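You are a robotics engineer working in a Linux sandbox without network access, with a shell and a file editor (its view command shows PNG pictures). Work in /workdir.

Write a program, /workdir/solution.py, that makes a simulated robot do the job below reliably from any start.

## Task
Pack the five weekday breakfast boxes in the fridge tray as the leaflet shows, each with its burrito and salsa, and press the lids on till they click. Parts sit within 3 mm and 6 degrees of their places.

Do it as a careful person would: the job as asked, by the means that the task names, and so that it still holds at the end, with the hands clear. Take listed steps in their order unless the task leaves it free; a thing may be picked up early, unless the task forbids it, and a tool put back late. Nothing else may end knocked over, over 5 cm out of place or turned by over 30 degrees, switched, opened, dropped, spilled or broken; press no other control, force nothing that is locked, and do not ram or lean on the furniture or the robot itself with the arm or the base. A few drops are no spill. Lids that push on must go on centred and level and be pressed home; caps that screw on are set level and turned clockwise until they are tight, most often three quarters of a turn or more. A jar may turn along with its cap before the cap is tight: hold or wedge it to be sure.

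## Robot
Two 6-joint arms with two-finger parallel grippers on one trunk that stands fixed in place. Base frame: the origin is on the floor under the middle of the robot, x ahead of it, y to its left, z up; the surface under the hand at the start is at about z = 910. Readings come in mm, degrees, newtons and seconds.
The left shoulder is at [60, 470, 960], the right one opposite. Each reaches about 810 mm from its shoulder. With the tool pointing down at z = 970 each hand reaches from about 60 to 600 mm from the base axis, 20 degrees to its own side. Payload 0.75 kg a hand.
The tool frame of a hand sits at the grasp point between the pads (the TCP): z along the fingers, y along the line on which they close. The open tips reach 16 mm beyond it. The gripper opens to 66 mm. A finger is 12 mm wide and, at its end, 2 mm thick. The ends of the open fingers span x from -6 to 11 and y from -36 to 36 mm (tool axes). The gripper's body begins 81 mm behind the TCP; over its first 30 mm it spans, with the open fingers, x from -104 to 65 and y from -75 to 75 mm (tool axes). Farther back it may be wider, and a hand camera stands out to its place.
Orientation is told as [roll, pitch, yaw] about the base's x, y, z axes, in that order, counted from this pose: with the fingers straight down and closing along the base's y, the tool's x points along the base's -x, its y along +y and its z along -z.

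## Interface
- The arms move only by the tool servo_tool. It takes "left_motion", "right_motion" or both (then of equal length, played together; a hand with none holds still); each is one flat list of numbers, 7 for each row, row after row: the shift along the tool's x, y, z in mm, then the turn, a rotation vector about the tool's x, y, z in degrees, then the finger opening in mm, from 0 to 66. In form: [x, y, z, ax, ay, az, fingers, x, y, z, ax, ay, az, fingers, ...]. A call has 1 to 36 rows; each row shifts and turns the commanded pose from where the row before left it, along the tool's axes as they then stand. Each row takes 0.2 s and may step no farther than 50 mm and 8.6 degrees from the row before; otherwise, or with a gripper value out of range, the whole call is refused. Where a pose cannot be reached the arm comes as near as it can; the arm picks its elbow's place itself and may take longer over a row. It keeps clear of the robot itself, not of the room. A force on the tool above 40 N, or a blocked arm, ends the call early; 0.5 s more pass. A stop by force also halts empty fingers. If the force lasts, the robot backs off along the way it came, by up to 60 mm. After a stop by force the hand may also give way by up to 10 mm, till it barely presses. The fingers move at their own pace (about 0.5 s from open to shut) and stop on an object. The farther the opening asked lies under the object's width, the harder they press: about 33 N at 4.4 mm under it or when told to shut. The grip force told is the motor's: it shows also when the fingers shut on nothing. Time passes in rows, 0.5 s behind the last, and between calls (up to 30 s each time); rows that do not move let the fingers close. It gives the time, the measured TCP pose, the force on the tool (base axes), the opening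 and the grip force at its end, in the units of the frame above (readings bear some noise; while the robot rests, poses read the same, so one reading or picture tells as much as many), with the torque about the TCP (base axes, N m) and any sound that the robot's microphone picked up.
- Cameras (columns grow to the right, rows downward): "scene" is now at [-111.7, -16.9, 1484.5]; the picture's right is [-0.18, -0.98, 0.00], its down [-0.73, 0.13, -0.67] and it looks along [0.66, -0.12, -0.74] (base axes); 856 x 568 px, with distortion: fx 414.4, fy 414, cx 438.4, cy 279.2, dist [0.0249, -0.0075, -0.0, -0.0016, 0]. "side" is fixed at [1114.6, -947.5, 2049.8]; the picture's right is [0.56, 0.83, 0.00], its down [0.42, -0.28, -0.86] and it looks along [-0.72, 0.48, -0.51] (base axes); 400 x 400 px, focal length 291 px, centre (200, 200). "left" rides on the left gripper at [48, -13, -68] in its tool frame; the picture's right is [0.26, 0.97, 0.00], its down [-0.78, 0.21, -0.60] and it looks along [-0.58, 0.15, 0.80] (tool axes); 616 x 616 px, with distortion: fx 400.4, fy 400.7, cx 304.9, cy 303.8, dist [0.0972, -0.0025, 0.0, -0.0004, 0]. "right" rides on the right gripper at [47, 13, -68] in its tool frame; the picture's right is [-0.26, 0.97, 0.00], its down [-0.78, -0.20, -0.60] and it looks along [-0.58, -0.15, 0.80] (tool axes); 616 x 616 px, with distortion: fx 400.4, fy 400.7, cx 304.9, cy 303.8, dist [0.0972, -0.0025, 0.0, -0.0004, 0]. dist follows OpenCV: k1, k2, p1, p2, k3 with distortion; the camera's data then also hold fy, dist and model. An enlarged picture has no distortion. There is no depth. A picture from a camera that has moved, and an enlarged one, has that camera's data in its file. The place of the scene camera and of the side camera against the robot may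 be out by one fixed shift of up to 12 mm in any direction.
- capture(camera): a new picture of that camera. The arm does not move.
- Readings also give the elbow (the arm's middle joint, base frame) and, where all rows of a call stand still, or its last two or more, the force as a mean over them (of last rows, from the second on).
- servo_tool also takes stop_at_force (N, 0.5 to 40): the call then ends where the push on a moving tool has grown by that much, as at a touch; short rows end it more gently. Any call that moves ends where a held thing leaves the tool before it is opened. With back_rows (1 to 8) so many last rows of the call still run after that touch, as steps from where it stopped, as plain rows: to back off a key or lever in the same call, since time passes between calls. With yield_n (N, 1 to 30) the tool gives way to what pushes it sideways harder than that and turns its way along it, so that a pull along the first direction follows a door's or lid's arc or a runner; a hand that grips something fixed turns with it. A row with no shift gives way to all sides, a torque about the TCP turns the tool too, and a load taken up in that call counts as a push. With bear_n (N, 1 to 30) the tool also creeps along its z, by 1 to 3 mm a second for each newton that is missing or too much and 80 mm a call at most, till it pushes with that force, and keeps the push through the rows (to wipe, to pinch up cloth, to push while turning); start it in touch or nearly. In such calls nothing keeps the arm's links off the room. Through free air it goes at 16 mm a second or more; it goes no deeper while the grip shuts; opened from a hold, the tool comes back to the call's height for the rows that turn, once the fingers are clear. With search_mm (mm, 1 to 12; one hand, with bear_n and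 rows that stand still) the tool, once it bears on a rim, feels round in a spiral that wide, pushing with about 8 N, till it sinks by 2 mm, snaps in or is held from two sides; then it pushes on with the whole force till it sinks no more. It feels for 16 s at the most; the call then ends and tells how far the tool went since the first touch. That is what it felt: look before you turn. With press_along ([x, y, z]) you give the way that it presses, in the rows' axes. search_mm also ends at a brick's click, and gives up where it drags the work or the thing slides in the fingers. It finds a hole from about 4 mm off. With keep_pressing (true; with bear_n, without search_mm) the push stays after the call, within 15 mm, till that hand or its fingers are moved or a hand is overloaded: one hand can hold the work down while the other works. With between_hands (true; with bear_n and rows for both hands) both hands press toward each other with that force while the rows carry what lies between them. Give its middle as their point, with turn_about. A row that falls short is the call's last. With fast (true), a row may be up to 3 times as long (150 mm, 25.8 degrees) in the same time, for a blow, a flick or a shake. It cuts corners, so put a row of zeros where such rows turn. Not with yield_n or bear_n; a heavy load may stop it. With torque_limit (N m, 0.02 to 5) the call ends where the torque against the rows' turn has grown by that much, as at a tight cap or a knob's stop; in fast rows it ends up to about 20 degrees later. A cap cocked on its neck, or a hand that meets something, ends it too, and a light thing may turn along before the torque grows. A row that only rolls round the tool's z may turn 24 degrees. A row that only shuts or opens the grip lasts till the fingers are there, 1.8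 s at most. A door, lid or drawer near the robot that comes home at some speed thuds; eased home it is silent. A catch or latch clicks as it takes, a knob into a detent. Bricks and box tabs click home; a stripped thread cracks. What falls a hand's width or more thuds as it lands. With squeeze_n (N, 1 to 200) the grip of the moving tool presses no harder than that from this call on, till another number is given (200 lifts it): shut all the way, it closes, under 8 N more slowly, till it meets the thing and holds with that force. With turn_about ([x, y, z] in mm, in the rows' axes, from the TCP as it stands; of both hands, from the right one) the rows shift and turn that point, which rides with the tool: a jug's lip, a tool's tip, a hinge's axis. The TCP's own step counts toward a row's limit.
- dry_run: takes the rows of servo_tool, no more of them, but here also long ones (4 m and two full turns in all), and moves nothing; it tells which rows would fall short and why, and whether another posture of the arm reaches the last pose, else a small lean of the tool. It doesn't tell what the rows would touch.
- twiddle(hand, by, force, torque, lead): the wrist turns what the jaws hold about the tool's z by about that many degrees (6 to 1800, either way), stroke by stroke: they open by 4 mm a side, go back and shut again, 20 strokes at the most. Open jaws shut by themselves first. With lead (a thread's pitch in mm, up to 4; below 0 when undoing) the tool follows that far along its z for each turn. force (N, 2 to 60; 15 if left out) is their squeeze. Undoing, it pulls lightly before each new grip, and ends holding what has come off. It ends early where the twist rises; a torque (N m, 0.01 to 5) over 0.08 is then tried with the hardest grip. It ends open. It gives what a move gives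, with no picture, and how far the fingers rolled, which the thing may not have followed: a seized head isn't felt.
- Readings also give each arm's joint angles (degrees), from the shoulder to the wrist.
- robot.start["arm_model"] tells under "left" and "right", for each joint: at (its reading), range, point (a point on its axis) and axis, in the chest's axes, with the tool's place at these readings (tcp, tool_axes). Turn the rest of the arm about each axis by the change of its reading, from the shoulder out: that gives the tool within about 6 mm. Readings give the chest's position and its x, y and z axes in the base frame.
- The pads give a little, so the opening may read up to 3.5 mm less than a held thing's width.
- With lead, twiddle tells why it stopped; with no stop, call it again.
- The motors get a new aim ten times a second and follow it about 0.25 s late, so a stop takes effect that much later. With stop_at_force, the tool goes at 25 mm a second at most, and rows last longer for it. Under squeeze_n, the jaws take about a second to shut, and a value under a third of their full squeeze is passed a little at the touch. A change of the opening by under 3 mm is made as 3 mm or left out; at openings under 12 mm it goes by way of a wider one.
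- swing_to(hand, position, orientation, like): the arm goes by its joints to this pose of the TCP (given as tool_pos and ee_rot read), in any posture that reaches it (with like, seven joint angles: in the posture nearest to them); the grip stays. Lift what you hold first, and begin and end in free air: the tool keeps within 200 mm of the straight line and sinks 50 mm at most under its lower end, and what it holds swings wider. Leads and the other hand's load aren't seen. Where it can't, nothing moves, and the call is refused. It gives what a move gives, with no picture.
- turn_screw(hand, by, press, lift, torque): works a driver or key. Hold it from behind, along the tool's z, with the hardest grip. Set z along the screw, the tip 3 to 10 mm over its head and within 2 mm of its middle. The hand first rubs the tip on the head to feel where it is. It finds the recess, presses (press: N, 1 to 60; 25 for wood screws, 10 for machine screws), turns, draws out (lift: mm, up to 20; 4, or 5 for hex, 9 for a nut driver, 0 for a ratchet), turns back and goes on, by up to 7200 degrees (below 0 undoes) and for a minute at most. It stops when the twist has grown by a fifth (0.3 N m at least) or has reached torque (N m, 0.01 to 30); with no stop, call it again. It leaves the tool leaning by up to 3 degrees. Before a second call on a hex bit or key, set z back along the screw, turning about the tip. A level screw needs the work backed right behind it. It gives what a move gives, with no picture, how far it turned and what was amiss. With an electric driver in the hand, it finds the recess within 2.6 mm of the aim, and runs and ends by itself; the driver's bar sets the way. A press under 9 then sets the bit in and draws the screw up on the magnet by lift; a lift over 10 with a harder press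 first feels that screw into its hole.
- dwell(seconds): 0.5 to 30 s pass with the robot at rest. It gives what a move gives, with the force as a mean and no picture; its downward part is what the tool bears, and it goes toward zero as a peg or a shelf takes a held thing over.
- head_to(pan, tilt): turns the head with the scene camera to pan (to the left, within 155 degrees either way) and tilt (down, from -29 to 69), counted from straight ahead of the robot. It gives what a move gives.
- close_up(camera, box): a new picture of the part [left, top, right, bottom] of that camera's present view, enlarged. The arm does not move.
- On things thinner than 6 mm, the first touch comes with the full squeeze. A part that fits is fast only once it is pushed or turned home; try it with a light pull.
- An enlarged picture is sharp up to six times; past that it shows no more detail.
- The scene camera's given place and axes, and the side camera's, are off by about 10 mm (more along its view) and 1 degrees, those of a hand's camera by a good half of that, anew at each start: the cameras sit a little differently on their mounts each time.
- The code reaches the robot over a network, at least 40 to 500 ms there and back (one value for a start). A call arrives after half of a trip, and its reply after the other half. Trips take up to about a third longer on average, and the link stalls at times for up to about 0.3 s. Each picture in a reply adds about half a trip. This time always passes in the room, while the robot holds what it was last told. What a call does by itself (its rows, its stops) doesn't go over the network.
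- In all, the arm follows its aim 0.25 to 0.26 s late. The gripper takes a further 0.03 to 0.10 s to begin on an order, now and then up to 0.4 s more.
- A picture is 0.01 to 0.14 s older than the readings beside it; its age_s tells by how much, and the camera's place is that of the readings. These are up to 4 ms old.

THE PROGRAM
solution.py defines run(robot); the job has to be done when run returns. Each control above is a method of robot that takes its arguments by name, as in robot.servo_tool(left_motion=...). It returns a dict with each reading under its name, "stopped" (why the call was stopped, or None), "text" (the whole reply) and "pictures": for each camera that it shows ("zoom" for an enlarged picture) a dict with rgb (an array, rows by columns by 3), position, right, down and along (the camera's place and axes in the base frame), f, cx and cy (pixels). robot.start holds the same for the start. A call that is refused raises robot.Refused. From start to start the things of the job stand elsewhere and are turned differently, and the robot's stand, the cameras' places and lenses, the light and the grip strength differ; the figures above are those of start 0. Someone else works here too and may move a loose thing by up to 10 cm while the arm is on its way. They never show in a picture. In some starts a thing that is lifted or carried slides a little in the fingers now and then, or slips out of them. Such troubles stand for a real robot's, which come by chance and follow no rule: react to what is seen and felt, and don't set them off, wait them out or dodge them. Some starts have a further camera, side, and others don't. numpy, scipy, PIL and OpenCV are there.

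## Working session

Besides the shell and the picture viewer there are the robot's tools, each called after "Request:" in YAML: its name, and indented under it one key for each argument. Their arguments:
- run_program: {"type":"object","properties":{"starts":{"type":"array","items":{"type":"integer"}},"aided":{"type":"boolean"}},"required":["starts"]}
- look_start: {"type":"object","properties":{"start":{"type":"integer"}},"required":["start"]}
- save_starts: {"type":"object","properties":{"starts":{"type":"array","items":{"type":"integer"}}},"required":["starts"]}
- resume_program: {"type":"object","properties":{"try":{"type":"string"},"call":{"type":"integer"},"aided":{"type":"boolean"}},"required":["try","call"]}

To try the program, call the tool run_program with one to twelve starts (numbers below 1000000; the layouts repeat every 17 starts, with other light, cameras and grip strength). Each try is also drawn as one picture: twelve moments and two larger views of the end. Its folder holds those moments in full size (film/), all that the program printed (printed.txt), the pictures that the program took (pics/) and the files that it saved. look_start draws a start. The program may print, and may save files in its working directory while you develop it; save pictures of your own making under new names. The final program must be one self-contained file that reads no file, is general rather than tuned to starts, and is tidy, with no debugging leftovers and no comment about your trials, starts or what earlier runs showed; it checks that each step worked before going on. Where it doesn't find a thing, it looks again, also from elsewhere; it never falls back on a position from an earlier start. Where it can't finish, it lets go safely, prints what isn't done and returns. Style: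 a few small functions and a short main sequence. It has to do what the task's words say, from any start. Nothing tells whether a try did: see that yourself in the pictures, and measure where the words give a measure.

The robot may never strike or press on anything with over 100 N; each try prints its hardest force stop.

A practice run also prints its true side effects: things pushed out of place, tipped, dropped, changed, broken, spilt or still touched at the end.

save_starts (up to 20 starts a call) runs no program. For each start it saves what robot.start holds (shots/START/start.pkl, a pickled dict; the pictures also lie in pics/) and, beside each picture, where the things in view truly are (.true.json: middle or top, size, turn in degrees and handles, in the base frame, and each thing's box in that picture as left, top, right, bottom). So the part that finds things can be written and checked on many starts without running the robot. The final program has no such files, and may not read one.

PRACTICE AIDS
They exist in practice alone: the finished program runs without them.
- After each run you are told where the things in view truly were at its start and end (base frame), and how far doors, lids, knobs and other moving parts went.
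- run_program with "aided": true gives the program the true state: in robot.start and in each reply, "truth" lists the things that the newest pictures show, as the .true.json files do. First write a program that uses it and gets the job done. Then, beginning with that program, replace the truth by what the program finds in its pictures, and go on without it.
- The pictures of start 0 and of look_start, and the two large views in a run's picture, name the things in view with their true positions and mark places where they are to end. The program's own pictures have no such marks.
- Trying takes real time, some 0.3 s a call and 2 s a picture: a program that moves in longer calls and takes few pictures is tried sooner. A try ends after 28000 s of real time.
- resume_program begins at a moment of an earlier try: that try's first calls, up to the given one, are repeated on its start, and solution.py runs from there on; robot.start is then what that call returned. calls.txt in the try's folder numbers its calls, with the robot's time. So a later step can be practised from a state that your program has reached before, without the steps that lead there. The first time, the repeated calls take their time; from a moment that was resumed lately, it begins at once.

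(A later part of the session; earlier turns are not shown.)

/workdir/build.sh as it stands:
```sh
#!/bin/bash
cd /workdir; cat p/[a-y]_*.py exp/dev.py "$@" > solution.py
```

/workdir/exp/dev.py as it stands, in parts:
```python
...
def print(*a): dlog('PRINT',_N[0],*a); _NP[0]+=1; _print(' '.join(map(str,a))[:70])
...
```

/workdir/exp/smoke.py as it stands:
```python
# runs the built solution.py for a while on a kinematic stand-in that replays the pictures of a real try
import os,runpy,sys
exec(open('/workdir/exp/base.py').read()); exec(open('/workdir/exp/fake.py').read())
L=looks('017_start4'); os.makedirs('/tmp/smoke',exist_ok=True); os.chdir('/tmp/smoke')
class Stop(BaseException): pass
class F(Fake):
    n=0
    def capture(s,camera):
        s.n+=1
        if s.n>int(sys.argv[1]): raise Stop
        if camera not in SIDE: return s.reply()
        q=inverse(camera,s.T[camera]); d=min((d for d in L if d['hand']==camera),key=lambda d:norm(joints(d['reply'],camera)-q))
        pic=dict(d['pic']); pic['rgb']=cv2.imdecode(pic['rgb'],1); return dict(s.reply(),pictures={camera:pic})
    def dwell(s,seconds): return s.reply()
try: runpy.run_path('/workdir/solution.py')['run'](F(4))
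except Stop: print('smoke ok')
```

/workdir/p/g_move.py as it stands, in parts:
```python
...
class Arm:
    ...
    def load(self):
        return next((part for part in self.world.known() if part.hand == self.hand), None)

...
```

```bash
cd /workdir && for s in 31 22 28; do echo == $s; awk '/^ADVANCE/{exit} /look/{print}' runs/030_start$s/log.txt | sed -E 's/ [a-z]{4}:[0-9.]+\/[0-9]+//g' | cut -c1-220; done
```

```text
== 31
  look 2 l t=3  +red box +green box +blue box
  look 4 r t=12  +red cup +red cup +green cup +green cup +clear lid +clear lid +clear lid
  look 6 l t=22  +grey tray +red burrito +green burrito +red burrito
  look 8 l t=29 +green burrito +red burrito
  look 10 l t=36
  look 12 l t=41 +orange box +yellow box
  look 14 l t=46
  look 16 l t=50
  look 18 l t=55
  look 20 r t=61
  look 22 r t=66
  look 24 r t=71 +red cup
  look 26 r t=76 +clear lid
  look 28 r t=81 +clear lid
== 22
  look 2 l t=2  +red box +green box
  look 4 r t=11  +red cup +red cup +green cup +green cup +clear lid +clear lid +clear lid
  look 6 l t=20  +grey tray +red burrito +green burrito +red burrito
  look 8 l t=28 +green burrito +red burrito
  look 10 l t=34
  look 12 l t=39 +orange box +blue box
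  look 14 l t=45 +yellow box
  look 16 l t=49
  look 18 l t=53
  look 20 r t=59
  look 22 r t=63
  look 24 r t=68 +red cup
  look 26 r t=73 +clear lid
  look 28 r t=78 +clear lid
== 28
  look 2 l t=2  +red box +green box +blue box
  look 4 r t=10  +red cup +red cup +green cup +green cup +clear lid
  look 6 l t=19  +grey tray +red burrito +green burrito +red burrito
  look 8 l t=26 +green burrito +red burrito
  look 10 l t=32
  look 12 l t=38 +yellow box
  look 14 l t=43 +orange box
  look 16 l t=48
  look 18 l t=52
  look 20 r t=58
  look 22 r t=62
  look 24 r t=67 +red cup
  look 26 r t=72 +clear lid +clear lid
  look 28 r t=77 +clear lid
  look 30 r t=81 +clear lid
```

```bash
cd /workdir && ls runs | tail -15; ls runs/030_start18; ls runs/030_start18/pics | tail -8; cat runs/030_start18/printed.txt | head; python3 - <<'E'
import pickle
d=pickle.load(open('/workdir/runs/030_start18/end.pkl','rb'))
seen=set()
for t in d['truth']:
    k=(t['name'],tuple(t['centre']))
    if k in seen: continue
    seen.add(k); print({a:b for a,b in t.items() if a not in('box','pixels')})
print(d['t'])
E
```

```text
024_start4
025_start4
026_start19
026_start4
027_start4
028_start4
030_start18
030_start20
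030_start22
030_start25
030_start27
030_start28
030_start31
030_start32
031_start3
calls.txt
end.pkl
film
film.png
log.txt
looks.pkl
moves.pkl
pics
printed.txt
snaps.pkl
solution.py
992_left.json
992_left.png
995_left.json
995_left.png
997_left.json
997_left.png
999_left.json
999_left.png
Trying again: the green burrito has slipped
Trying again: the green burrito has slipped
Trying again: the green burrito has slipped
Trying again: the green burrito has slipped
Trying again: the green burrito has slipped
Trying again: the fingers did not get down at the red burrito
Trying again: the fingers missed the red burrito
Trying again: the fingers missed the red burrito
Trying again: the red burrito has moved
Trying again: the red burrito has moved
{'name': 'fridge tray', 'centre': [545.0, 27.0, 918.0], 'size': [430.0, 207.0, 15.0], 'yaw': -89.0, 'tilt': 0, 'foot_top_z': [910.0, 925.0]}
{'name': 'breakfast box', 'centre': [550.0, 202.0, 936.0], 'size': [58.0, 166.0, 32.0], 'yaw': -89.0, 'tilt': 10, 'foot_top_z': [915.0, 957.0]}
{'name': 'red-taped burrito', 'centre': [578.0, 197.0, 944.0], 'size': [42.0, 42.0, 102.0], 'yaw': -89.0, 'tilt': 90, 'foot_top_z': [920.0, 968.0]}
{'name': 'salsa cup', 'centre': [342.0, -119.0, 930.0], 'size': [43.0, 43.0, 40.0], 'yaw': -96.0, 'tilt': 0, 'foot_top_z': [910.0, 950.0]}
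{'name': 'breakfast box', 'centre': [554.0, 111.0, 932.0], 'size': [58.0, 166.0, 32.0], 'yaw': -89.0, 'tilt': 0, 'foot_top_z': [916.0, 948.0]}
{'name': 'green-taped burrito', 'centre': [579.0, -60.0, 941.0], 'size': [42.0, 42.0, 102.0], 'yaw': -90.0, 'tilt': 90, 'foot_top_z': [920.0, 962.0]}
{'name': 'salsa cup', 'centre': [498.0, 112.0, 940.0], 'size': [43.0, 43.0, 40.0], 'yaw': 54.0, 'tilt': 0, 'foot_top_z': [920.0, 960.0]}
{'name': 'breakfast box', 'centre': [553.0, 26.0, 932.0], 'size': [58.0, 166.0, 32.0], 'yaw': -89.0, 'tilt': 0, 'foot_top_z': [916.0, 948.0]}
{'name': 'red-taped burrito', 'centre': [576.0, 25.0, 941.0], 'size': [42.0, 42.0, 102.0], 'yaw': -89.0, 'tilt': 90, 'foot_top_z': [920.0, 962.0]}
{'name': 'salsa cup', 'centre': [497.0, -59.0, 940.0], 'size': [43.0, 43.0, 40.0], 'yaw': -175.0, 'tilt': 0, 'foot_top_z': [920.0, 960.0]}
{'name': 'breakfast box', 'centre': [554.0, -59.0, 932.0], 'size': [58.0, 166.0, 32.0], 'yaw': -90.0, 'tilt': 0, 'foot_top_z': [916.0, 948.0]}
{'name': 'green-taped burrito', 'centre': [578.0, 112.0, 941.0], 'size': [42.0, 42.0, 102.0], 'yaw': -90.0, 'tilt': 90, 'foot_top_z': [920.0, 962.0]}
{'name': 'salsa cup', 'centre': [496.0, 25.0, 940.0], 'size': [43.0, 43.0, 40.0], 'yaw': -124.0, 'tilt': 0, 'foot_top_z': [920.0, 960.0]}
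{'name': 'breakfast box', 'centre': [555.0, -147.0, 932.0], 'size': [58.0, 166.0, 32.0], 'yaw': -89.0, 'tilt': 0, 'foot_top_z': [916.0, 948.0]}
{'name': 'red-taped burrito', 'centre': [580.0, -146.0, 941.0], 'size': [42.0, 42.0, 102.0], 'yaw': -89.0, 'tilt': 90, 'foot_top_z': [920.0, 962.0]}
{'name': 'salsa cup', 'centre': [498.0, -147.0, 940.0], 'size': [43.0, 43.0, 40.0], 'yaw': 149.0, 'tilt': 0, 'foot_top_z': [920.0, 960.0]}
3374.2
```

```bash
cd /workdir && cat > exp/score.py <<'E'
# errors of the packed parts by the truth saved in end.pkl
import pickle,sys,glob,numpy as np
def score(things):
    U=[]
    for t in things:
        if not any(t['name']==u['name'] and t['size']==u['size'] and np.abs(np.subtract(t['centre'],u['centre'])).max()<3 for u in U): U.append(t)
    tray=[t for t in U if 'tray' in t['name']][0]
    def local(t,ref):
        a=np.radians(ref['yaw']+90); d=np.subtract(t['centre'],ref['centre'])
        return np.array([np.cos(a)*d[0]+np.sin(a)*d[1],-np.sin(a)*d[0]+np.cos(a)*d[1]])
    kind=lambda t:'tray' if 'tray' in t['name'] else 'lid' if 'lid' in t['name'] or t['size'][2]==28 else 'box' if 'box' in t['name'] else 'bur' if 'burr' in t['name'] else 'cup' if 'cup' in t['name'] else t['name']
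    rows=[]; used=[tray]; worst=0
    for day in range(5):
        y=(2-day)*86; row=[]
        box=[t for t in U if kind(t)=='box' and np.hypot(*(local(t,tray)-[8.3,y]))<25]
        for k,x,z in (('box',0,932),('bur',25.5,941),('cup',-56.5,940),('lid',0,None)):
            c=[t for t in U if kind(t)==k and np.hypot(*(local(t,tray)-[8.3+x,y]))<25]
            if not c: row.append(k+' -'); continue
            t=c[0]; used.append(t); e=local(t,tray)-[8.3+x,y]; f=local(t,box[0])-[x,0] if box and k!='box' else e
            dy=0 if k=='cup' else (t['yaw']-tray['yaw']+90)%180-90; dz=t['centre'][2]-(z or 956); tilt=t['tilt']-(90 if k=='bur' else 0)
            bad=max(np.hypot(*e),np.hypot(*f))>3 or abs(dy)>5 or abs(dz)>1.5 or abs(tilt)>2; worst=max(worst,np.hypot(*e),np.hypot(*f))
            row.append('%s%s(%.1f,%.1f)%s%s%s%s'%('!!' if bad else '',k,*e,'' if k=='box' else '/%.1f'%np.hypot(*f),' a%d'%dy if abs(dy)>1 else '',' z%d'%t['centre'][2] if abs(dz)>.5 else '',' t%d'%tilt if tilt else ''))
        rows.append('  '.join(row))
    return rows,[(t['name'],t['centre']) for t in U if not any(t is u for u in used)],worst
if __name__=='__main__':
  for run in sorted(glob.glob(f'/workdir/runs/{sys.argv[1]}*')):
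    try: d=pickle.load(open(run+'/end.pkl','rb'))
    except Exception as e: print(run,e); continue
    rows,rest,worst=score(d['truth']); print(run.split('/')[-1],'t=%.0f'%d['t'],'worst %.1f'%worst,rest)
    for r in rows:
        if '!!' in r or ' -' in r[:-4] or len(sys.argv)>2: print('   ',r)
E
python3 exp/score.py 030_start2 v | cut -c1-200; ./build.sh && python3 exp/smoke.py 30
```

```text
030_start20 t=4622 worst 4.8 [('red-taped burrito', [354.0, 148.0, 931.0]), ('salsa cup', [328.0, -203.0, 930.0]), ('salsa cup', [400.0, -199.0, 930.0]), ('red-taped burrito', [367.0, -1.0, 931.0]), (
    box(-0.3,-1.0)  bur -  cup -  lid -
    box(-0.3,-1.0)  bur -  cup -  lid -
    box(0.7,-1.0)  bur -  cup -  lid -
    box(-1.3,1.0)  !!bur(-4.8,0.0)/3.6 z943  cup -  lid -
    box(1.7,0.0)  bur(-0.8,0.0)/2.5  cup -  lid -
030_start22 t=5003 worst 2.2 [('red-taped burrito', [221.0, -646.0, 21.0]), ('green-taped burrito', [338.0, -146.0, 931.0]), ('red-taped burrito', [343.0, 7.0, 945.0]), ('salsa cup', [381.0, -281.0, 9
    box(-1.3,1.0)  bur -  cup -  lid -
    box(-1.3,0.0)  bur(-0.8,-1.0)/1.1  cup(-0.8,0.0)/0.5  lid -
    box -  bur -  cup -  lid -
    box -  bur -  cup -  lid -
    box(1.7,-1.0)  bur(1.2,0.0)/0.7  cup(2.2,0.0)/2.0  lid -
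030_start25 t=1875 worst 3.0 []
    box(-1.3,0.0)  bur(-2.8,1.0)/1.8  cup(-1.8,1.0)/1.1  lid -
    box(-0.3,-1.0)  bur(0.2,-1.0)/0.5  cup(0.2,-2.0)/1.1  lid -
    box(1.7,-1.0)  bur(0.2,0.0)/1.6 a2  !!cup(0.2,-3.0)/1.8  lid -
    box(0.7,0.0)  bur(1.2,0.0)/0.5  cup(1.2,0.0)/0.5  lid -
    box(1.7,0.0)  bur(0.2,-1.0)/2.1  cup(2.2,0.0)/1.1  lid -
030_start27 t=4872 worst 6.4 [('green-taped burrito', [580.0, -118.0, 961.0]), ('salsa cup', [616.0, -558.0, 930.0]), ('salsa cup', [402.0, -345.0, 930.0])]
    box(1.7,0.0)  bur(1.2,1.0)/1.5  !!cup(3.2,0.0)/1.8  lid -
    box(1.7,2.0)  bur -  cup -  lid -
    box(-1.3,2.0)  !!bur(-2.8,3.0)/1.8 a2  !!cup(2.2,6.0)/5.3  lid -
    box(-1.3,-2.0)  !!bur(0.2,-6.0)/4.3  cup -  lid -
    box(0.7,1.0)  bur(0.2,1.0)/0.5  cup(1.2,1.0)/0.5  lid -
030_start28 t=2474 worst 6.3 []
    box(1.7,-1.0)  bur(0.2,-1.0)/1.5  !!cup(6.2,1.0)/4.9  lid -
    box(1.7,-2.0)  bur(2.2,0.0)/2.1 z940  cup(1.2,-2.0)/0.5  lid -
    box(-0.3,0.0)  bur(0.2,0.0)/0.5  cup(-0.8,-1.0)/1.1  lid -
    box(-0.3,1.0)  bur(-1.8,0.0)/1.8  cup(0.2,-1.0)/2.1  lid -
    box(-1.3,1.0)  bur(-0.8,1.0)/0.5  cup(-0.8,1.0)/0.5  lid -
smoke ok
```

Request:
run_program:
  starts: [34,36,38,40,41,43,46,47,50,22]
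  aided: true

```text
start 34: the program ran to its end; ended at 1897 s after 839 calls; force stops 0; side effects: none; picture: runs/032_start34/film.png
truly, at the start (base frame, mm): fridge tray middle [546.0, -74.0, 918.0], turned -90.0 degrees; breakfast box middle [434.0, 292.0, 926.0], turned -178.0 degrees; red-taped burrito middle [359.0, 158.0, 931.0], turned -98.0 degrees; salsa cup middle [329.0, -268.0, 930.0], turned 153.0 degrees; breakfast box middle [620.0, 261.0, 926.0], turned 177.0 degrees; green-taped burrito middle [371.0, -130.0, 931.0], turned -91.0 degrees; salsa cup middle [367.0, -193.0, 930.0], turned -77.0 degrees; breakfast box middle [734.0, 276.0, 926.0], turned 9.0 degrees; red-taped burrito middle [352.0, 0.0, 931.0], turned -92.0 degrees; salsa cup middle [402.0, -269.0, 930.0], turned -170.0 degrees; breakfast box middle [337.0, 303.0, 926.0], turned 171.0 degrees; green-taped burrito middle [362.0, 74.0, 931.0], turned -95.0 degrees; salsa cup middle [286.0, -386.0, 930.0], turned 150.0 degrees; breakfast box middle [520.0, 285.0, 926.0], turned 179.0 degrees; red-taped burrito middle [364.0, -71.0, 931.0], turned -89.0 degrees; salsa cup middle [403.0, -345.0, 930.0], turned 102.0 degrees
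truly, at the end (base frame, mm): fridge tray middle [547.0, -74.0, 918.0], turned -90.0 degrees; breakfast box middle [554.0, 98.0, 932.0], turned -90.0 degrees; red-taped burrito middle [581.0, 99.0, 941.0], turned -90.0 degrees; salsa cup middle [497.0, 99.0, 940.0], turned -67.0 degrees; breakfast box middle [555.0, 12.0, 932.0], turned -91.0 degrees; green-taped burrito middle [581.0, -159.0, 941.0], turned -91.0 degrees; salsa cup middle [499.0, 13.0, 940.0], turned -5.0 degrees; breakfast box middle [555.0, -73.0, 932.0], turned -90.0 degrees; red-taped burrito middle [580.0, -74.0, 941.0], turned -90.0 degrees; salsa cup middle [499.0, -159.0, 940.0], turned 42.0 degrees; breakfast box middle [555.0, -160.0, 932.0], turned -90.0 degrees; green-taped burrito middle [580.0, 12.0, 941.0], turned -90.0 degrees; salsa cup middle [499.0, -72.0, 940.0], turned -109.0 degrees; breakfast box middle [553.0, -246.0, 932.0], turned -89.0 degrees; red-taped burrito middle [580.0, -246.0, 941.0], turned 91.0 degrees; salsa cup middle [497.0, -246.0, 940.0], turned -27.0 degrees
Trying again: stopped in row 8 (left hand): the held thing left the to
Trying again: the clear lid does not go down
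All five boxes are packed and their lids have clicked.

start 36: the program ran to its end; ended at 2125 s after 921 calls; force stops 0; side effects: none; picture: runs/032_start36/film.png
truly, at the start (base frame, mm): fridge tray middle [548.0, -85.0, 918.0], turned -89.0 degrees; breakfast box middle [421.0, 309.0, 926.0], turned -174.0 degrees; red-taped burrito middle [354.0, 160.0, 931.0], turned -95.0 degrees; salsa cup middle [328.0, -209.0, 930.0], turned -80.0 degrees; breakfast box middle [632.0, 254.0, 926.0], turned 167.0 degrees; green-taped burrito middle [359.0, -137.0, 931.0], turned -79.0 degrees; salsa cup middle [399.0, -208.0, 930.0], turned -88.0 degrees; breakfast box middle [784.0, 241.0, 926.0], turned -58.0 degrees; red-taped burrito middle [367.0, 6.0, 931.0], turned -95.0 degrees; salsa cup middle [402.0, -342.0, 930.0], turned -81.0 degrees; breakfast box middle [317.0, 350.0, 926.0], turned -169.0 degrees; green-taped burrito middle [349.0, 74.0, 931.0], turned -97.0 degrees; salsa cup middle [310.0, -346.0, 930.0], turned -92.0 degrees; breakfast box middle [516.0, 279.0, 926.0], turned -177.0 degrees; red-taped burrito middle [346.0, -66.0, 931.0], turned -90.0 degrees; salsa cup middle [306.0, -277.0, 930.0], turned -168.0 degrees
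truly, at the end (base frame, mm): fridge tray middle [549.0, -85.0, 918.0], turned -89.0 degrees; breakfast box middle [556.0, 88.0, 932.0], turned -89.0 degrees; red-taped burrito middle [579.0, 86.0, 941.0], turned -90.0 degrees; salsa cup middle [498.0, 1.0, 940.0], turned 2.0 degrees; breakfast box middle [554.0, 2.0, 932.0], turned -89.0 degrees; green-taped burrito middle [583.0, -171.0, 941.0], turned -90.0 degrees; salsa cup middle [503.0, -257.0, 940.0], turned -44.0 degrees; breakfast box middle [557.0, -84.0, 932.0], turned -89.0 degrees; red-taped burrito middle [583.0, -84.0, 941.0], turned -89.0 degrees; salsa cup middle [501.0, -172.0, 940.0], turned 152.0 degrees; breakfast box middle [558.0, -171.0, 932.0], turned -90.0 degrees; green-taped burrito middle [580.0, 0.0, 941.0], turned -90.0 degrees; salsa cup middle [501.0, -85.0, 940.0], turned 179.0 degrees; breakfast box middle [560.0, -258.0, 932.0], turned -89.0 degrees; red-taped burrito middle [586.0, -257.0, 941.0], turned -90.0 degrees; salsa cup middle [499.0, 85.0, 940.0], turned -87.0 degrees
Trying again: the green box has moved
Trying again: the fingers did not get down at the red burrito
Trying again: the fingers did not get down at the red burrito
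Trying again: the fingers did not get down at the red burrito
Trying again: the clear lid has slipped
Trying again: the clear lid has slipped
All five boxes are packed and their lids have clicked.

start 38: the program ran to its end; ended at 2034 s after 806 calls; force stops 0; side effects: none; picture: runs/032_start38/film.png
truly, at the start (base frame, mm): fridge tray middle [546.0, -74.0, 918.0], turned -90.0 degrees; breakfast box middle [423.0, 277.0, 926.0], turned 176.0 degrees; red-taped burrito middle [352.0, 153.0, 931.0], turned -88.0 degrees; salsa cup middle [321.0, -211.0, 930.0], turned -91.0 degrees; breakfast box middle [641.0, 297.0, 926.0], turned 176.0 degrees; green-taped burrito middle [339.0, -153.0, 931.0], turned -90.0 degrees; salsa cup middle [402.0, -214.0, 930.0], turned -90.0 degrees; breakfast box middle [783.0, 203.0, 926.0], turned 82.0 degrees; red-taped burrito middle [349.0, -6.0, 931.0], turned -87.0 degrees; salsa cup middle [401.0, -279.0, 930.0], turned -157.0 degrees; breakfast box middle [329.0, 309.0, 926.0], turned 174.0 degrees; green-taped burrito middle [349.0, 64.0, 931.0], turned -98.0 degrees; salsa cup middle [323.0, -319.0, 930.0], turned -121.0 degrees; breakfast box middle [524.0, 285.0, 926.0], turned -5.0 degrees; red-taped burrito middle [372.0, -75.0, 931.0], turned -90.0 degrees; salsa cup middle [403.0, -354.0, 930.0], turned -78.0 degrees
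truly, at the end (base frame, mm): fridge tray middle [547.0, -74.0, 918.0], turned -90.0 degrees; breakfast box middle [555.0, 100.0, 932.0], turned -90.0 degrees; red-taped burrito middle [582.0, 99.0, 941.0], turned -89.0 degrees; salsa cup middle [499.0, 12.0, 940.0], turned -27.0 degrees; breakfast box middle [555.0, 11.0, 932.0], turned -90.0 degrees; green-taped burrito middle [583.0, -179.0, 948.0], turned -90.0 degrees; salsa cup middle [498.0, -248.0, 940.0], turned 145.0 degrees; breakfast box middle [557.0, -72.0, 932.0], turned -90.0 degrees; red-taped burrito middle [583.0, -72.0, 941.0], turned -90.0 degrees; salsa cup middle [504.0, -179.0, 947.0], turned -154.0 degrees; breakfast box middle [556.0, -169.0, 945.0], turned -90.0 degrees; green-taped burrito middle [581.0, 11.0, 941.0], turned -90.0 degrees; salsa cup middle [501.0, -72.0, 940.0], turned -30.0 degrees; breakfast box middle [556.0, -248.0, 932.0], turned -90.0 degrees; red-taped burrito middle [583.0, -247.0, 941.0], turned -90.0 degrees; salsa cup middle [498.0, 99.0, 940.0], turned -6.0 degrees
Trying again: the orange box does not get over its place
Trying again: stopped in row 8 (right hand): the held thing left the t
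Trying again: the fingers did not get down at the red burrito
Trying again: the fingers did not get down at the red burrito
Trying again: the fingers did not get down at the red burrito
Trying again: the clear lid does not go down
Trying again: the fingers did not get down at the red burrito
DEV CAP
Not done: WED burrito, MON lid, TUE lid, WED lid

start 40: the program ran to its end; ended at 1769 s after 748 calls; force stops 0; side effects: none; picture: runs/032_start40/film.png
truly, at the start (base frame, mm): fridge tray middle [546.0, -88.0, 918.0], turned -91.0 degrees; breakfast box middle [429.0, 313.0, 926.0], turned -179.0 degrees; red-taped burrito middle [338.0, 153.0, 931.0], turned -92.0 degrees; salsa cup middle [314.0, -215.0, 930.0], turned 179.0 degrees; breakfast box middle [725.0, 406.0, 926.0], turned 7.0 degrees; green-taped burrito middle [368.0, -144.0, 931.0], turned -89.0 degrees; salsa cup middle [376.0, -212.0, 930.0], turned -87.0 degrees; breakfast box middle [757.0, 251.0, 926.0], turned 79.0 degrees; red-taped burrito middle [342.0, 12.0, 931.0], turned -100.0 degrees; salsa cup middle [367.0, -278.0, 930.0], turned -90.0 degrees; breakfast box middle [345.0, 308.0, 926.0], turned -176.0 degrees; green-taped burrito middle [358.0, 92.0, 931.0], turned -90.0 degrees; salsa cup middle [322.0, -351.0, 930.0], turned -94.0 degrees; breakfast box middle [571.0, 293.0, 926.0], turned 149.0 degrees; red-taped burrito middle [366.0, -81.0, 931.0], turned -86.0 degrees; salsa cup middle [443.0, -348.0, 930.0], turned -93.0 degrees
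truly, at the end (base frame, mm): fridge tray middle [546.0, -88.0, 918.0], turned -91.0 degrees; breakfast box middle [556.0, 83.0, 932.0], turned -91.0 degrees; red-taped burrito middle [583.0, 82.0, 941.0], turned -91.0 degrees; salsa cup middle [498.0, -2.0, 940.0], turned -171.0 degrees; breakfast box middle [555.0, -3.0, 932.0], turned -91.0 degrees; green-taped burrito middle [580.0, -175.0, 941.0], turned -92.0 degrees; salsa cup middle [500.0, 85.0, 940.0], turned -153.0 degrees; breakfast box middle [555.0, -89.0, 932.0], turned -91.0 degrees; red-taped burrito middle [580.0, -90.0, 941.0], turned -91.0 degrees; salsa cup middle [498.0, -173.0, 940.0], turned -80.0 degrees; breakfast box middle [554.0, -174.0, 932.0], turned -91.0 degrees; green-taped burrito middle [580.0, -3.0, 941.0], turned -91.0 degrees; salsa cup middle [498.0, -88.0, 940.0], turned -14.0 degrees; breakfast box middle [554.0, -259.0, 932.0], turned -91.0 degrees; red-taped burrito middle [580.0, -260.0, 941.0], turned -92.0 degrees; salsa cup middle [498.0, -258.0, 940.0], turned 157.0 degrees
Trying again: the red burrito has moved
Trying again: the red cup has moved
Trying again: the clear lid does not go down
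All five boxes are packed and their lids have clicked.

start 41: the program ran to its end; ended at 2065 s after 845 calls; force stops 0; side effects: none; picture: runs/032_start41/film.png
truly, at the start (base frame, mm): fridge tray middle [550.0, -88.0, 918.0], turned -91.0 degrees; breakfast box middle [420.0, 339.0, 926.0], turned 178.0 degrees; red-taped burrito middle [360.0, 148.0, 931.0], turned -98.0 degrees; salsa cup middle [311.0, -267.0, 930.0], turned 107.0 degrees; breakfast box middle [627.0, 337.0, 926.0], turned -176.0 degrees; green-taped burrito middle [353.0, -141.0, 931.0], turned -81.0 degrees; salsa cup middle [402.0, -214.0, 930.0], turned -90.0 degrees; breakfast box middle [773.0, 282.0, 926.0], turned -129.0 degrees; red-taped burrito middle [372.0, 12.0, 931.0], turned -86.0 degrees; salsa cup middle [387.0, -277.0, 930.0], turned -65.0 degrees; breakfast box middle [329.0, 329.0, 926.0], turned 178.0 degrees; green-taped burrito middle [362.0, 79.0, 931.0], turned -89.0 degrees; salsa cup middle [332.0, -355.0, 930.0], turned -99.0 degrees; breakfast box middle [520.0, 240.0, 926.0], turned 16.0 degrees; red-taped burrito middle [358.0, -58.0, 931.0], turned -92.0 degrees; salsa cup middle [420.0, -352.0, 930.0], turned -178.0 degrees
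truly, at the end (base frame, mm): fridge tray middle [550.0, -88.0, 918.0], turned -91.0 degrees; breakfast box middle [561.0, 84.0, 932.0], turned -91.0 degrees; red-taped burrito middle [587.0, 83.0, 941.0], turned -90.0 degrees; salsa cup middle [504.0, -1.0, 940.0], turned 177.0 degrees; breakfast box middle [562.0, -2.0, 932.0], turned -91.0 degrees; green-taped burrito middle [583.0, -175.0, 941.0], turned -91.0 degrees; salsa cup middle [501.0, -260.0, 940.0], turned -81.0 degrees; breakfast box middle [559.0, -88.0, 932.0], turned -91.0 degrees; red-taped burrito middle [585.0, -88.0, 941.0], turned -90.0 degrees; salsa cup middle [501.0, -174.0, 940.0], turned -76.0 degrees; breakfast box middle [559.0, -175.0, 932.0], turned -91.0 degrees; green-taped burrito middle [586.0, -1.0, 941.0], turned -91.0 degrees; salsa cup middle [502.0, -87.0, 940.0], turned -161.0 degrees; breakfast box middle [558.0, -260.0, 932.0], turned -90.0 degrees; red-taped burrito middle [584.0, -260.0, 941.0], turned -91.0 degrees; salsa cup middle [504.0, 86.0, 940.0], turned -69.0 degrees
Trying again: the fingers did not get down at the red burrito
Trying again: the fingers did not get down at the red burrito
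Trying again: a lid did not click
Trying again: the clear lid does not go down
All five boxes are packed and their lids have clicked.

start 43: the program ran to its end; ended at 1647 s after 716 calls; force stops 0; side effects: none; picture: runs/032_start43/film.png
truly, at the start (base frame, mm): fridge tray middle [558.0, -86.0, 918.0], turned -90.0 degrees; breakfast box middle [438.0, 277.0, 926.0], turned -178.0 degrees; red-taped burrito middle [352.0, 141.0, 931.0], turned -94.0 degrees; salsa cup middle [291.0, -217.0, 930.0], turned -54.0 degrees; breakfast box middle [599.0, 282.0, 926.0], turned -177.0 degrees; green-taped burrito middle [340.0, -136.0, 931.0], turned -95.0 degrees; salsa cup middle [365.0, -202.0, 930.0], turned -90.0 degrees; breakfast box middle [728.0, 295.0, 926.0], turned 140.0 degrees; red-taped burrito middle [365.0, -2.0, 931.0], turned -85.0 degrees; salsa cup middle [313.0, -285.0, 930.0], turned -92.0 degrees; breakfast box middle [336.0, 303.0, 926.0], turned 175.0 degrees; green-taped burrito middle [376.0, 75.0, 931.0], turned -89.0 degrees; salsa cup middle [306.0, -349.0, 930.0], turned 166.0 degrees; breakfast box middle [518.0, 291.0, 926.0], turned -178.0 degrees; red-taped burrito middle [375.0, -66.0, 931.0], turned -92.0 degrees; salsa cup middle [397.0, -351.0, 930.0], turned 173.0 degrees
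truly, at the end (base frame, mm): fridge tray middle [558.0, -86.0, 918.0], turned -90.0 degrees; breakfast box middle [567.0, 84.0, 932.0], turned -90.0 degrees; red-taped burrito middle [593.0, 84.0, 941.0], turned -90.0 degrees; salsa cup middle [511.0, 85.0, 940.0], turned 8.0 degrees; breakfast box middle [568.0, 1.0, 932.0], turned -90.0 degrees; green-taped burrito middle [592.0, -171.0, 941.0], turned -90.0 degrees; salsa cup middle [510.0, 1.0, 940.0], turned -179.0 degrees; breakfast box middle [567.0, -87.0, 932.0], turned -90.0 degrees; red-taped burrito middle [593.0, -86.0, 941.0], turned -89.0 degrees; salsa cup middle [511.0, -172.0, 940.0], turned -70.0 degrees; breakfast box middle [568.0, -171.0, 932.0], turned -90.0 degrees; green-taped burrito middle [593.0, 1.0, 941.0], turned 90.0 degrees; salsa cup middle [511.0, -87.0, 940.0], turned 81.0 degrees; breakfast box middle [566.0, -257.0, 932.0], turned -90.0 degrees; red-taped burrito middle [593.0, -257.0, 941.0], turned -90.0 degrees; salsa cup middle [510.0, -258.0, 940.0], turned 35.0 degrees
All five boxes are packed and their lids have clicked.

start 46: the program ran to its end; ended at 1838 s after 768 calls; force stops 0; side effects: none; picture: runs/032_start46/film.png
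truly, at the start (base frame, mm): fridge tray middle [546.0, 40.0, 918.0], turned -89.0 degrees; breakfast box middle [428.0, 398.0, 926.0], turned -177.0 degrees; red-taped burrito middle [364.0, 265.0, 931.0], turned -82.0 degrees; salsa cup middle [332.0, -114.0, 930.0], turned -90.0 degrees; breakfast box middle [604.0, 435.0, 926.0], turned -177.0 degrees; green-taped burrito middle [355.0, -48.0, 931.0], turned -93.0 degrees; salsa cup middle [395.0, -119.0, 930.0], turned -89.0 degrees; breakfast box middle [761.0, 362.0, 926.0], turned 114.0 degrees; red-taped burrito middle [339.0, 98.0, 931.0], turned -88.0 degrees; salsa cup middle [328.0, -179.0, 930.0], turned -170.0 degrees; breakfast box middle [348.0, 405.0, 926.0], turned 179.0 degrees; green-taped burrito middle [340.0, 159.0, 931.0], turned -91.0 degrees; salsa cup middle [319.0, -251.0, 930.0], turned -80.0 degrees; breakfast box middle [518.0, 384.0, 926.0], turned -178.0 degrees; red-taped burrito middle [371.0, 32.0, 931.0], turned -89.0 degrees; salsa cup middle [447.0, -240.0, 930.0], turned -110.0 degrees
truly, at the end (base frame, mm): fridge tray middle [546.0, 40.0, 918.0], turned -89.0 degrees; breakfast box middle [552.0, 212.0, 932.0], turned -89.0 degrees; red-taped burrito middle [579.0, 42.0, 941.0], turned -89.0 degrees; salsa cup middle [496.0, 126.0, 940.0], turned 21.0 degrees; breakfast box middle [554.0, 126.0, 932.0], turned -89.0 degrees; green-taped burrito middle [582.0, -46.0, 941.0], turned -87.0 degrees; salsa cup middle [501.0, -132.0, 940.0], turned -122.0 degrees; breakfast box middle [554.0, 41.0, 932.0], turned -89.0 degrees; red-taped burrito middle [578.0, 212.0, 941.0], turned -88.0 degrees; salsa cup middle [498.0, -47.0, 940.0], turned 133.0 degrees; breakfast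 box middle [556.0, -45.0, 932.0], turned -89.0 degrees; green-taped burrito middle [581.0, 127.0, 941.0], turned -88.0 degrees; salsa cup middle [498.0, 40.0, 940.0], turned -6.0 degrees; breakfast box middle [557.0, -131.0, 932.0], turned -89.0 degrees; red-taped burrito middle [584.0, -131.0, 941.0], turned -89.0 degrees; salsa cup middle [495.0, 211.0, 940.0], turned 139.0 degrees
Trying again: stopped in row 8 (right hand): the held thing left the t
Trying again: stopped in row 8 (left hand): the held thing left the to
Trying again: stopped in row 8 (left hand): the held thing left the to
Trying again: stopped in row 7 (right hand): the held thing left the t
All five boxes are packed and their lids have clicked.

start 47: the program ran to its end; ended at 2283 s after 892 calls; force stops 0; side effects: none; picture: runs/032_start47/film.png
truly, at the start (base frame, mm): fridge tray middle [546.0, 58.0, 918.0], turned -89.0 degrees; breakfast box middle [425.0, 392.0, 926.0], turned 178.0 degrees; red-taped burrito middle [364.0, 255.0, 931.0], turned -80.0 degrees; salsa cup middle [304.0, -126.0, 930.0], turned 62.0 degrees; breakfast box middle [655.0, 391.0, 926.0], turned 166.0 degrees; green-taped burrito middle [359.0, -50.0, 931.0], turned -89.0 degrees; salsa cup middle [400.0, -111.0, 930.0], turned -86.0 degrees; breakfast box middle [795.0, 429.0, 926.0], turned 13.0 degrees; red-taped burrito middle [346.0, 97.0, 931.0], turned -92.0 degrees; salsa cup middle [367.0, -178.0, 930.0], turned -90.0 degrees; breakfast box middle [335.0, 415.0, 926.0], turned -173.0 degrees; green-taped burrito middle [345.0, 166.0, 931.0], turned -92.0 degrees; salsa cup middle [324.0, -244.0, 930.0], turned 69.0 degrees; breakfast box middle [560.0, 414.0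, 926.0], turned -179.0 degrees; red-taped burrito middle [340.0, 34.0, 931.0], turned -87.0 degrees; salsa cup middle [435.0, -234.0, 930.0], turned 45.0 degrees
truly, at the end (base frame, mm): fridge tray middle [546.0, 58.0, 918.0], turned -89.0 degrees; breakfast box middle [552.0, 228.0, 932.0], turned -89.0 degrees; red-taped burrito middle [578.0, 230.0, 941.0], turned -88.0 degrees; salsa cup middle [497.0, 142.0, 940.0], turned 149.0 degrees; breakfast box middle [554.0, 143.0, 932.0], turned -88.0 degrees; green-taped burrito middle [582.0, -25.0, 941.0], turned -89.0 degrees; salsa cup middle [501.0, -115.0, 940.0], turned -114.0 degrees; breakfast box middle [554.0, 58.0, 932.0], turned -89.0 degrees; red-taped burrito middle [581.0, 58.0, 941.0], turned -87.0 degrees; salsa cup middle [498.0, -28.0, 940.0], turned -19.0 degrees; breakfast box middle [556.0, -27.0, 932.0], turned -88.0 degrees; green-taped burrito middle [579.0, 143.0, 941.0], turned -88.0 degrees; salsa cup middle [500.0, 56.0, 940.0], turned 126.0 degrees; breakfast box middle [556.0, -114.0, 932.0], turned -89.0 degrees; red-taped burrito middle [583.0, -114.0, 941.0], turned -89.0 degrees; salsa cup middle [496.0, 226.0, 940.0], turned -142.0 degrees
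Trying again: the yellow box does not go down
Trying again: the fingers did not get down at the red burrito
Trying again: the fingers did not get down at the red burrito
Trying again: the fingers did not get down at the red burrito
Trying again: stopped in row 8 (left hand): the held thing left the to
Trying again: the clear lid does not go down
All five boxes are packed and their lids have clicked.

start 50: the program ran to its end; ended at 1450 s after 631 calls; force stops 0; side effects: none; picture: runs/032_start50/film.png
truly, at the start (base frame, mm): fridge tray middle [546.0, -74.0, 918.0], turned -90.0 degrees; breakfast box middle [416.0, 307.0, 926.0], turned -179.0 degrees; red-taped burrito middle [367.0, 157.0, 931.0], turned -81.0 degrees; salsa cup middle [310.0, -211.0, 930.0], turned 25.0 degrees; breakfast box middle [608.0, 312.0, 926.0], turned 177.0 degrees; green-taped burrito middle [362.0, -141.0, 931.0], turned -91.0 degrees; salsa cup middle [387.0, -223.0, 930.0], turned -109.0 degrees; breakfast box middle [743.0, 245.0, 926.0], turned -121.0 degrees; red-taped burrito middle [345.0, 2.0, 931.0], turned -80.0 degrees; salsa cup middle [462.0, -335.0, 930.0], turned -169.0 degrees; breakfast box middle [320.0, 402.0, 926.0], turned 165.0 degrees; green-taped burrito middle [348.0, 85.0, 931.0], turned -90.0 degrees; salsa cup middle [304.0, -283.0, 930.0], turned -105.0 degrees; breakfast box middle [523.0, 322.0, 926.0], turned 176.0 degrees; red-taped burrito middle [372.0, -78.0, 931.0], turned -85.0 degrees; salsa cup middle [377.0, -337.0, 930.0], turned 24.0 degrees
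truly, at the end (base frame, mm): fridge tray middle [547.0, -74.0, 918.0], turned -90.0 degrees; breakfast box middle [556.0, 98.0, 932.0], turned -90.0 degrees; red-taped burrito middle [582.0, 99.0, 941.0], turned -90.0 degrees; salsa cup middle [499.0, 14.0, 940.0], turned 84.0 degrees; breakfast box middle [555.0, 13.0, 932.0], turned -90.0 degrees; green-taped burrito middle [580.0, -159.0, 941.0], turned -90.0 degrees; salsa cup middle [499.0, -244.0, 940.0], turned 115.0 degrees; breakfast box middle [556.0, -74.0, 932.0], turned -91.0 degrees; red-taped burrito middle [581.0, -75.0, 941.0], turned -90.0 degrees; salsa cup middle [497.0, -161.0, 940.0], turned 165.0 degrees; breakfast box middle [553.0, -161.0, 932.0], turned -90.0 degrees; green-taped burrito middle [578.0, 13.0, 941.0], turned -91.0 degrees; salsa cup middle [499.0, -73.0, 940.0], turned 158.0 degrees; breakfast box middle [554.0, -245.0, 932.0], turned -89.0 degrees; red-taped burrito middle [582.0, -243.0, 941.0], turned -90.0 degrees; salsa cup middle [498.0, 99.0, 940.0], turned 116.0 degrees
Trying again: the yellow box has moved
Trying again: stopped in row 9 (right hand): the held thing left the t
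Trying again: the fingers did not get down at the green burrito
Trying again: stopped in row 11 (right hand): the held thing left the 
Trying again: the clear lid has slipped
Trying again: the clear lid does not go down
Trying again: the clear lid has slipped
DEV CAP
Not done: MON lid, TUE lid, WED lid, THU lid, FRI lid

start 22: the program ran to its end; ended at 1733 s after 765 calls; force stops 0; side effects: none; picture: runs/032_start22/film.png
truly, at the start (base frame, mm): fridge tray middle [544.0, -58.0, 918.0], turned -90.0 degrees; breakfast box middle [437.0, 292.0, 926.0], turned -180.0 degrees; red-taped burrito middle [364.0, 160.0, 931.0], turned -92.0 degrees; salsa cup middle [303.0, -263.0, 930.0], turned -173.0 degrees; breakfast box middle [606.0, 291.0, 926.0], turned 179.0 degrees; green-taped burrito middle [338.0, -146.0, 931.0], turned -93.0 degrees; salsa cup middle [402.0, -214.0, 930.0], turned -90.0 degrees; breakfast box middle [773.0, 273.0, 926.0], turned 134.0 degrees; red-taped burrito middle [367.0, 6.0, 931.0], turned -87.0 degrees; salsa cup middle [381.0, -281.0, 930.0], turned -83.0 degrees; breakfast box middle [346.0, 304.0, 926.0], turned -171.0 degrees; green-taped burrito middle [360.0, 91.0, 931.0], turned -93.0 degrees; salsa cup middle [331.0, -359.0, 930.0], turned -146.0 degrees; breakfast box middle [513.0, 313.0, 926.0], turned -179.0 degrees; red-taped burrito middle [352.0, -68.0, 931.0], turned -72.0 degrees; salsa cup middle [451.0, -342.0, 930.0], turned -127.0 degrees
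truly, at the end (base frame, mm): fridge tray middle [544.0, -58.0, 918.0], turned -90.0 degrees; breakfast box middle [553.0, 113.0, 932.0], turned -90.0 degrees; red-taped burrito middle [579.0, 113.0, 941.0], turned -90.0 degrees; salsa cup middle [496.0, 27.0, 940.0], turned -97.0 degrees; breakfast box middle [552.0, 28.0, 932.0], turned -90.0 degrees; green-taped burrito middle [579.0, -144.0, 941.0], turned -31.0 degrees; salsa cup middle [496.0, -230.0, 940.0], turned -81.0 degrees; breakfast box middle [551.0, -59.0, 932.0], turned -90.0 degrees; red-taped burrito middle [578.0, -58.0, 941.0], turned -90.0 degrees; salsa cup middle [496.0, -143.0, 940.0], turned 106.0 degrees; breakfast box middle [553.0, -143.0, 932.0], turned -90.0 degrees; green-taped burrito middle [578.0, 28.0, 941.0], turned -91.0 degrees; salsa cup middle [496.0, -58.0, 940.0], turned -57.0 degrees; breakfast box middle [551.0, -230.0, 932.0], turned -90.0 degrees; red-taped burrito middle [579.0, -229.0, 941.0], turned -90.0 degrees; salsa cup middle [497.0, 114.0, 940.0], turned -49.0 degrees
Trying again: the fingers missed the yellow box
Trying again: the red box has slipped
Trying again: stopped in row 11 (right hand): the held thing left the 
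Trying again: the clear lid does not go down
All five boxes are packed and their lids have clicked.
```

```bash
cd /workdir; python3 exp/score.py 032 | cut -c1-220; cat exp/brief.py; python3 exp/brief.py 032_start38 | cut -c1-210 | head -150
```

```text
032_start22 t=1733 worst 2.7 []
    box(0.7,1.0)  !!bur(1.2,0.0)/1.1 a59  cup(0.2,1.0)/0.5  lid -
032_start34 t=1897 worst 2.3 []
032_start36 t=2125 worst 3.5 []
    box(1.7,0.9)  !!bur(-0.8,-1.5)/3.5  cup(1.2,-1.2)/2.1  lid -
032_start38 t=2034 worst 19.7 []
    !!box(0.7,-9.0) z945 t46  !!bur(2.2,-19.0)/10.1 z948  !!cup(5.2,-19.0)/11.0 z947 t44  lid -
032_start40 t=1768 worst 3.4 []
    box(2.7,1.2)  !!bur(3.2,0.6)/0.7  !!cup(3.2,1.2)/0.5  lid -
032_start41 t=2065 worst 3.3 []
    box(2.7,0.2)  !!bur(3.2,0.6)/0.5  cup(2.2,-0.8)/0.5  lid -
032_start43 t=1646 worst 2.3 []
032_start46 t=1838 worst 2.7 []
032_start47 t=2283 worst 3.4 []
    box(0.7,-2.1)  bur(1.2,-0.6)/1.6  !!cup(1.1,-3.2)/1.1  lid -
032_start50 t=1450 worst 3.2 []
    box(-1.3,1.0)  !!bur(1.2,3.0)/2.9  cup(0.2,2.0)/2.5  lid -
import sys,re
run=sys.argv[1]; pat=sys.argv[2] if len(sys.argv)>2 else ''; n=int(sys.argv[3]) if len(sys.argv)>3 else 99
out=[]; cur=''
for l in open(f'/workdir/runs/{run}/log.txt'):
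    w=l.split()
    if l.startswith('PICK'): out.append(cur); cur=f'{w[1]} {w[2][0]}{w[3][:3]} {w[4]} {w[5]}'
    elif l.startswith('DRAG'): out.append(cur); cur=f'{w[1]} DRAG {w[2]}'
    elif l.startswith('PLACE'): cur+=' ->'+','.join('%.0f'%float(x) for x in re.findall(r'-?[\d.]+',l.split('[')[1]))
    elif l.startswith('PRINT'): cur+=' !'+' '.join(w[4:]).replace('the commanded pose is now the measured one','').replace('the ','')[:46]
    elif 'ACCEPT' in l or 'REJECT' in l: cur+=' '+w[0][:3]+'['+' '.join(l.split('[')[-1].replace(']','').split())+']' if '[' in l else ' REJ?'
    elif 'snap' in l: cur+=' snap'
    elif 'thud' in l: cur+=' THUD'
    elif 'LOST' in l: cur+=' LOST'
    elif l.startswith('PRESS'): cur+=' press'
    elif l.startswith('   bear'): cur+=' b'+w[2]
out.append(cur)
for l in [l for l in out if re.search(pat,l)][:n]: print(l)
 LOST
44 bbox (527,278,910,85) L15/41 ->506,5,925,89
67 bbox (506,5,925,89) R-30/35 ->552,-253,916,-1 ACC[0.4 -0.3 0.3 -0.1]
91 gbox (331,305,910,-96) L45/35 ->506,6,925,89
113 gbox (507,5,924,89) R-30/35 ->553,-167,916,-1 ACC[0.5 0.3 0.2 0.1]
137 ybox (787,194,910,171) L60/51 ->506,-37,925,89
168 ybox (506,-36,925,89) R-15/35 ->554,-81,916,-1 ACC[0.3 -0.7 0.1 0.1]
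194 obox (644,290,910,-95) Lp-56/35 ->554,5,916,-1 !orange box does not get over its place
235 obox (645,289,910,-96) Lp-56/41 ->554,5,916,-1 ACC[-0. 1. 0.7 0.2]
258 rbox (426,271,910,-94) L0/35 ->556,91,916,-1 ACC[-0. -0.9 0.6 0.3]
285 rbur (371,-81,910,-1) R3/20 ->578,-253,919,-1 ACC[0.4 2.2 -0.6 -0.2]
306 gbur (338,-159,910,-1) R3/28 ->579,-167,919,-1 !stopped in row 8 (right hand): held thing left
326 gbur (495,-259,948,115) R3/35 ->578,-167,919,-1 ACC[0.1 0.5 -0.1 -0.3]
350 rbur (349,-12,910,2) R3/41 ->579,-82,918,0 ACC[0.8 1.7 -0.2 -0.4]
370 gbur (350,59,910,172) L3/55 ->580,5,919,0 ACC[0. -1.6 -0.7 -0.3]
394 rbur (353,148,910,2) L3/35 ->581,90,919,0 REJ[1.7 -0. -0.3 -1.2]
417 rbur (583,90,919,-1) L3/41 ->581,90,919,0 REJ[2.2 -1. -0.7 0.4]
443 rbur (583,89,919,0) L3/35 !fingers did not get down at red burrito
465 rbur (583,89,919,0) L3/41 !fingers did not get down at red burrito
494 rbur (583,90,919,-1) L3/28 !fingers did not get down at red burrito
521 rbur (583,87,919,-1) L3/46 ->581,91,919,0 ACC[0.3 -1.2 -0.3 0.5]
549 rcup (399,-220,910,3) R0/28 ->496,-252,920,-1 ACC[-0.8 0.5 -0.6 0.4]
570 gcup (398,-285,910,1) R0/28 ->496,-166,919,0 ACC[-0.2 -0.4 0. 0.4]
589 gcup (320,-325,910,-0) R0/28 ->497,-81,919,0 ACC[-1.2 0.5 -0.1 -0.1]
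610 rcup (318,-217,910,8) R0/35 ->498,5,919,0 ACC[0.2 0.4 -0.2 -0.2]
631 rcup (399,-360,910,-2) R0/46 ->499,91,919,0 REJ[1.4 2.6 -0.3 -0.1]
654 rcup (501,94,919,79) L0/35 ->499,92,919,0 ACC[-0.8 -0.4 0.1 0.5] ACC[0.8 -0.1 1.5 -0.3] ACC[1.3 1.5 -0.2 -0.5] ACC[-1.4 0.2 -0.2 -0.4]
680 clid (545,-409,910,89) R-30/28 ->553,-253,944,-1 press b20 snap ACC[0.3 0.5 0.4 -0.] ACC[0.1 0.1 0.1 -0.4] ACC[-0.3 -0.8 0.3 0.5]
713 clid (648,-438,910,101) R45/46 ->553,-166,943,-1 press snap b20 ACC[0.6 0.1 0.6 0.7] ACC[1. 1. -0.6 -0.9] ACC[-1.5 0.1 -0. -0.3]
745 clid (436,-528,911,87) R-30/35 ->554,-81,943,0 !clear lid does not go down ACC[1.4 0.3 0.6 0.7] REJ[1.2 1.5 -0.7 -0.6]
776 rbur (582,-79,918,-0) R3/41 !fingers did not get down at red burrito !WED burrito, MON lid, TUE lid, WED lid
```

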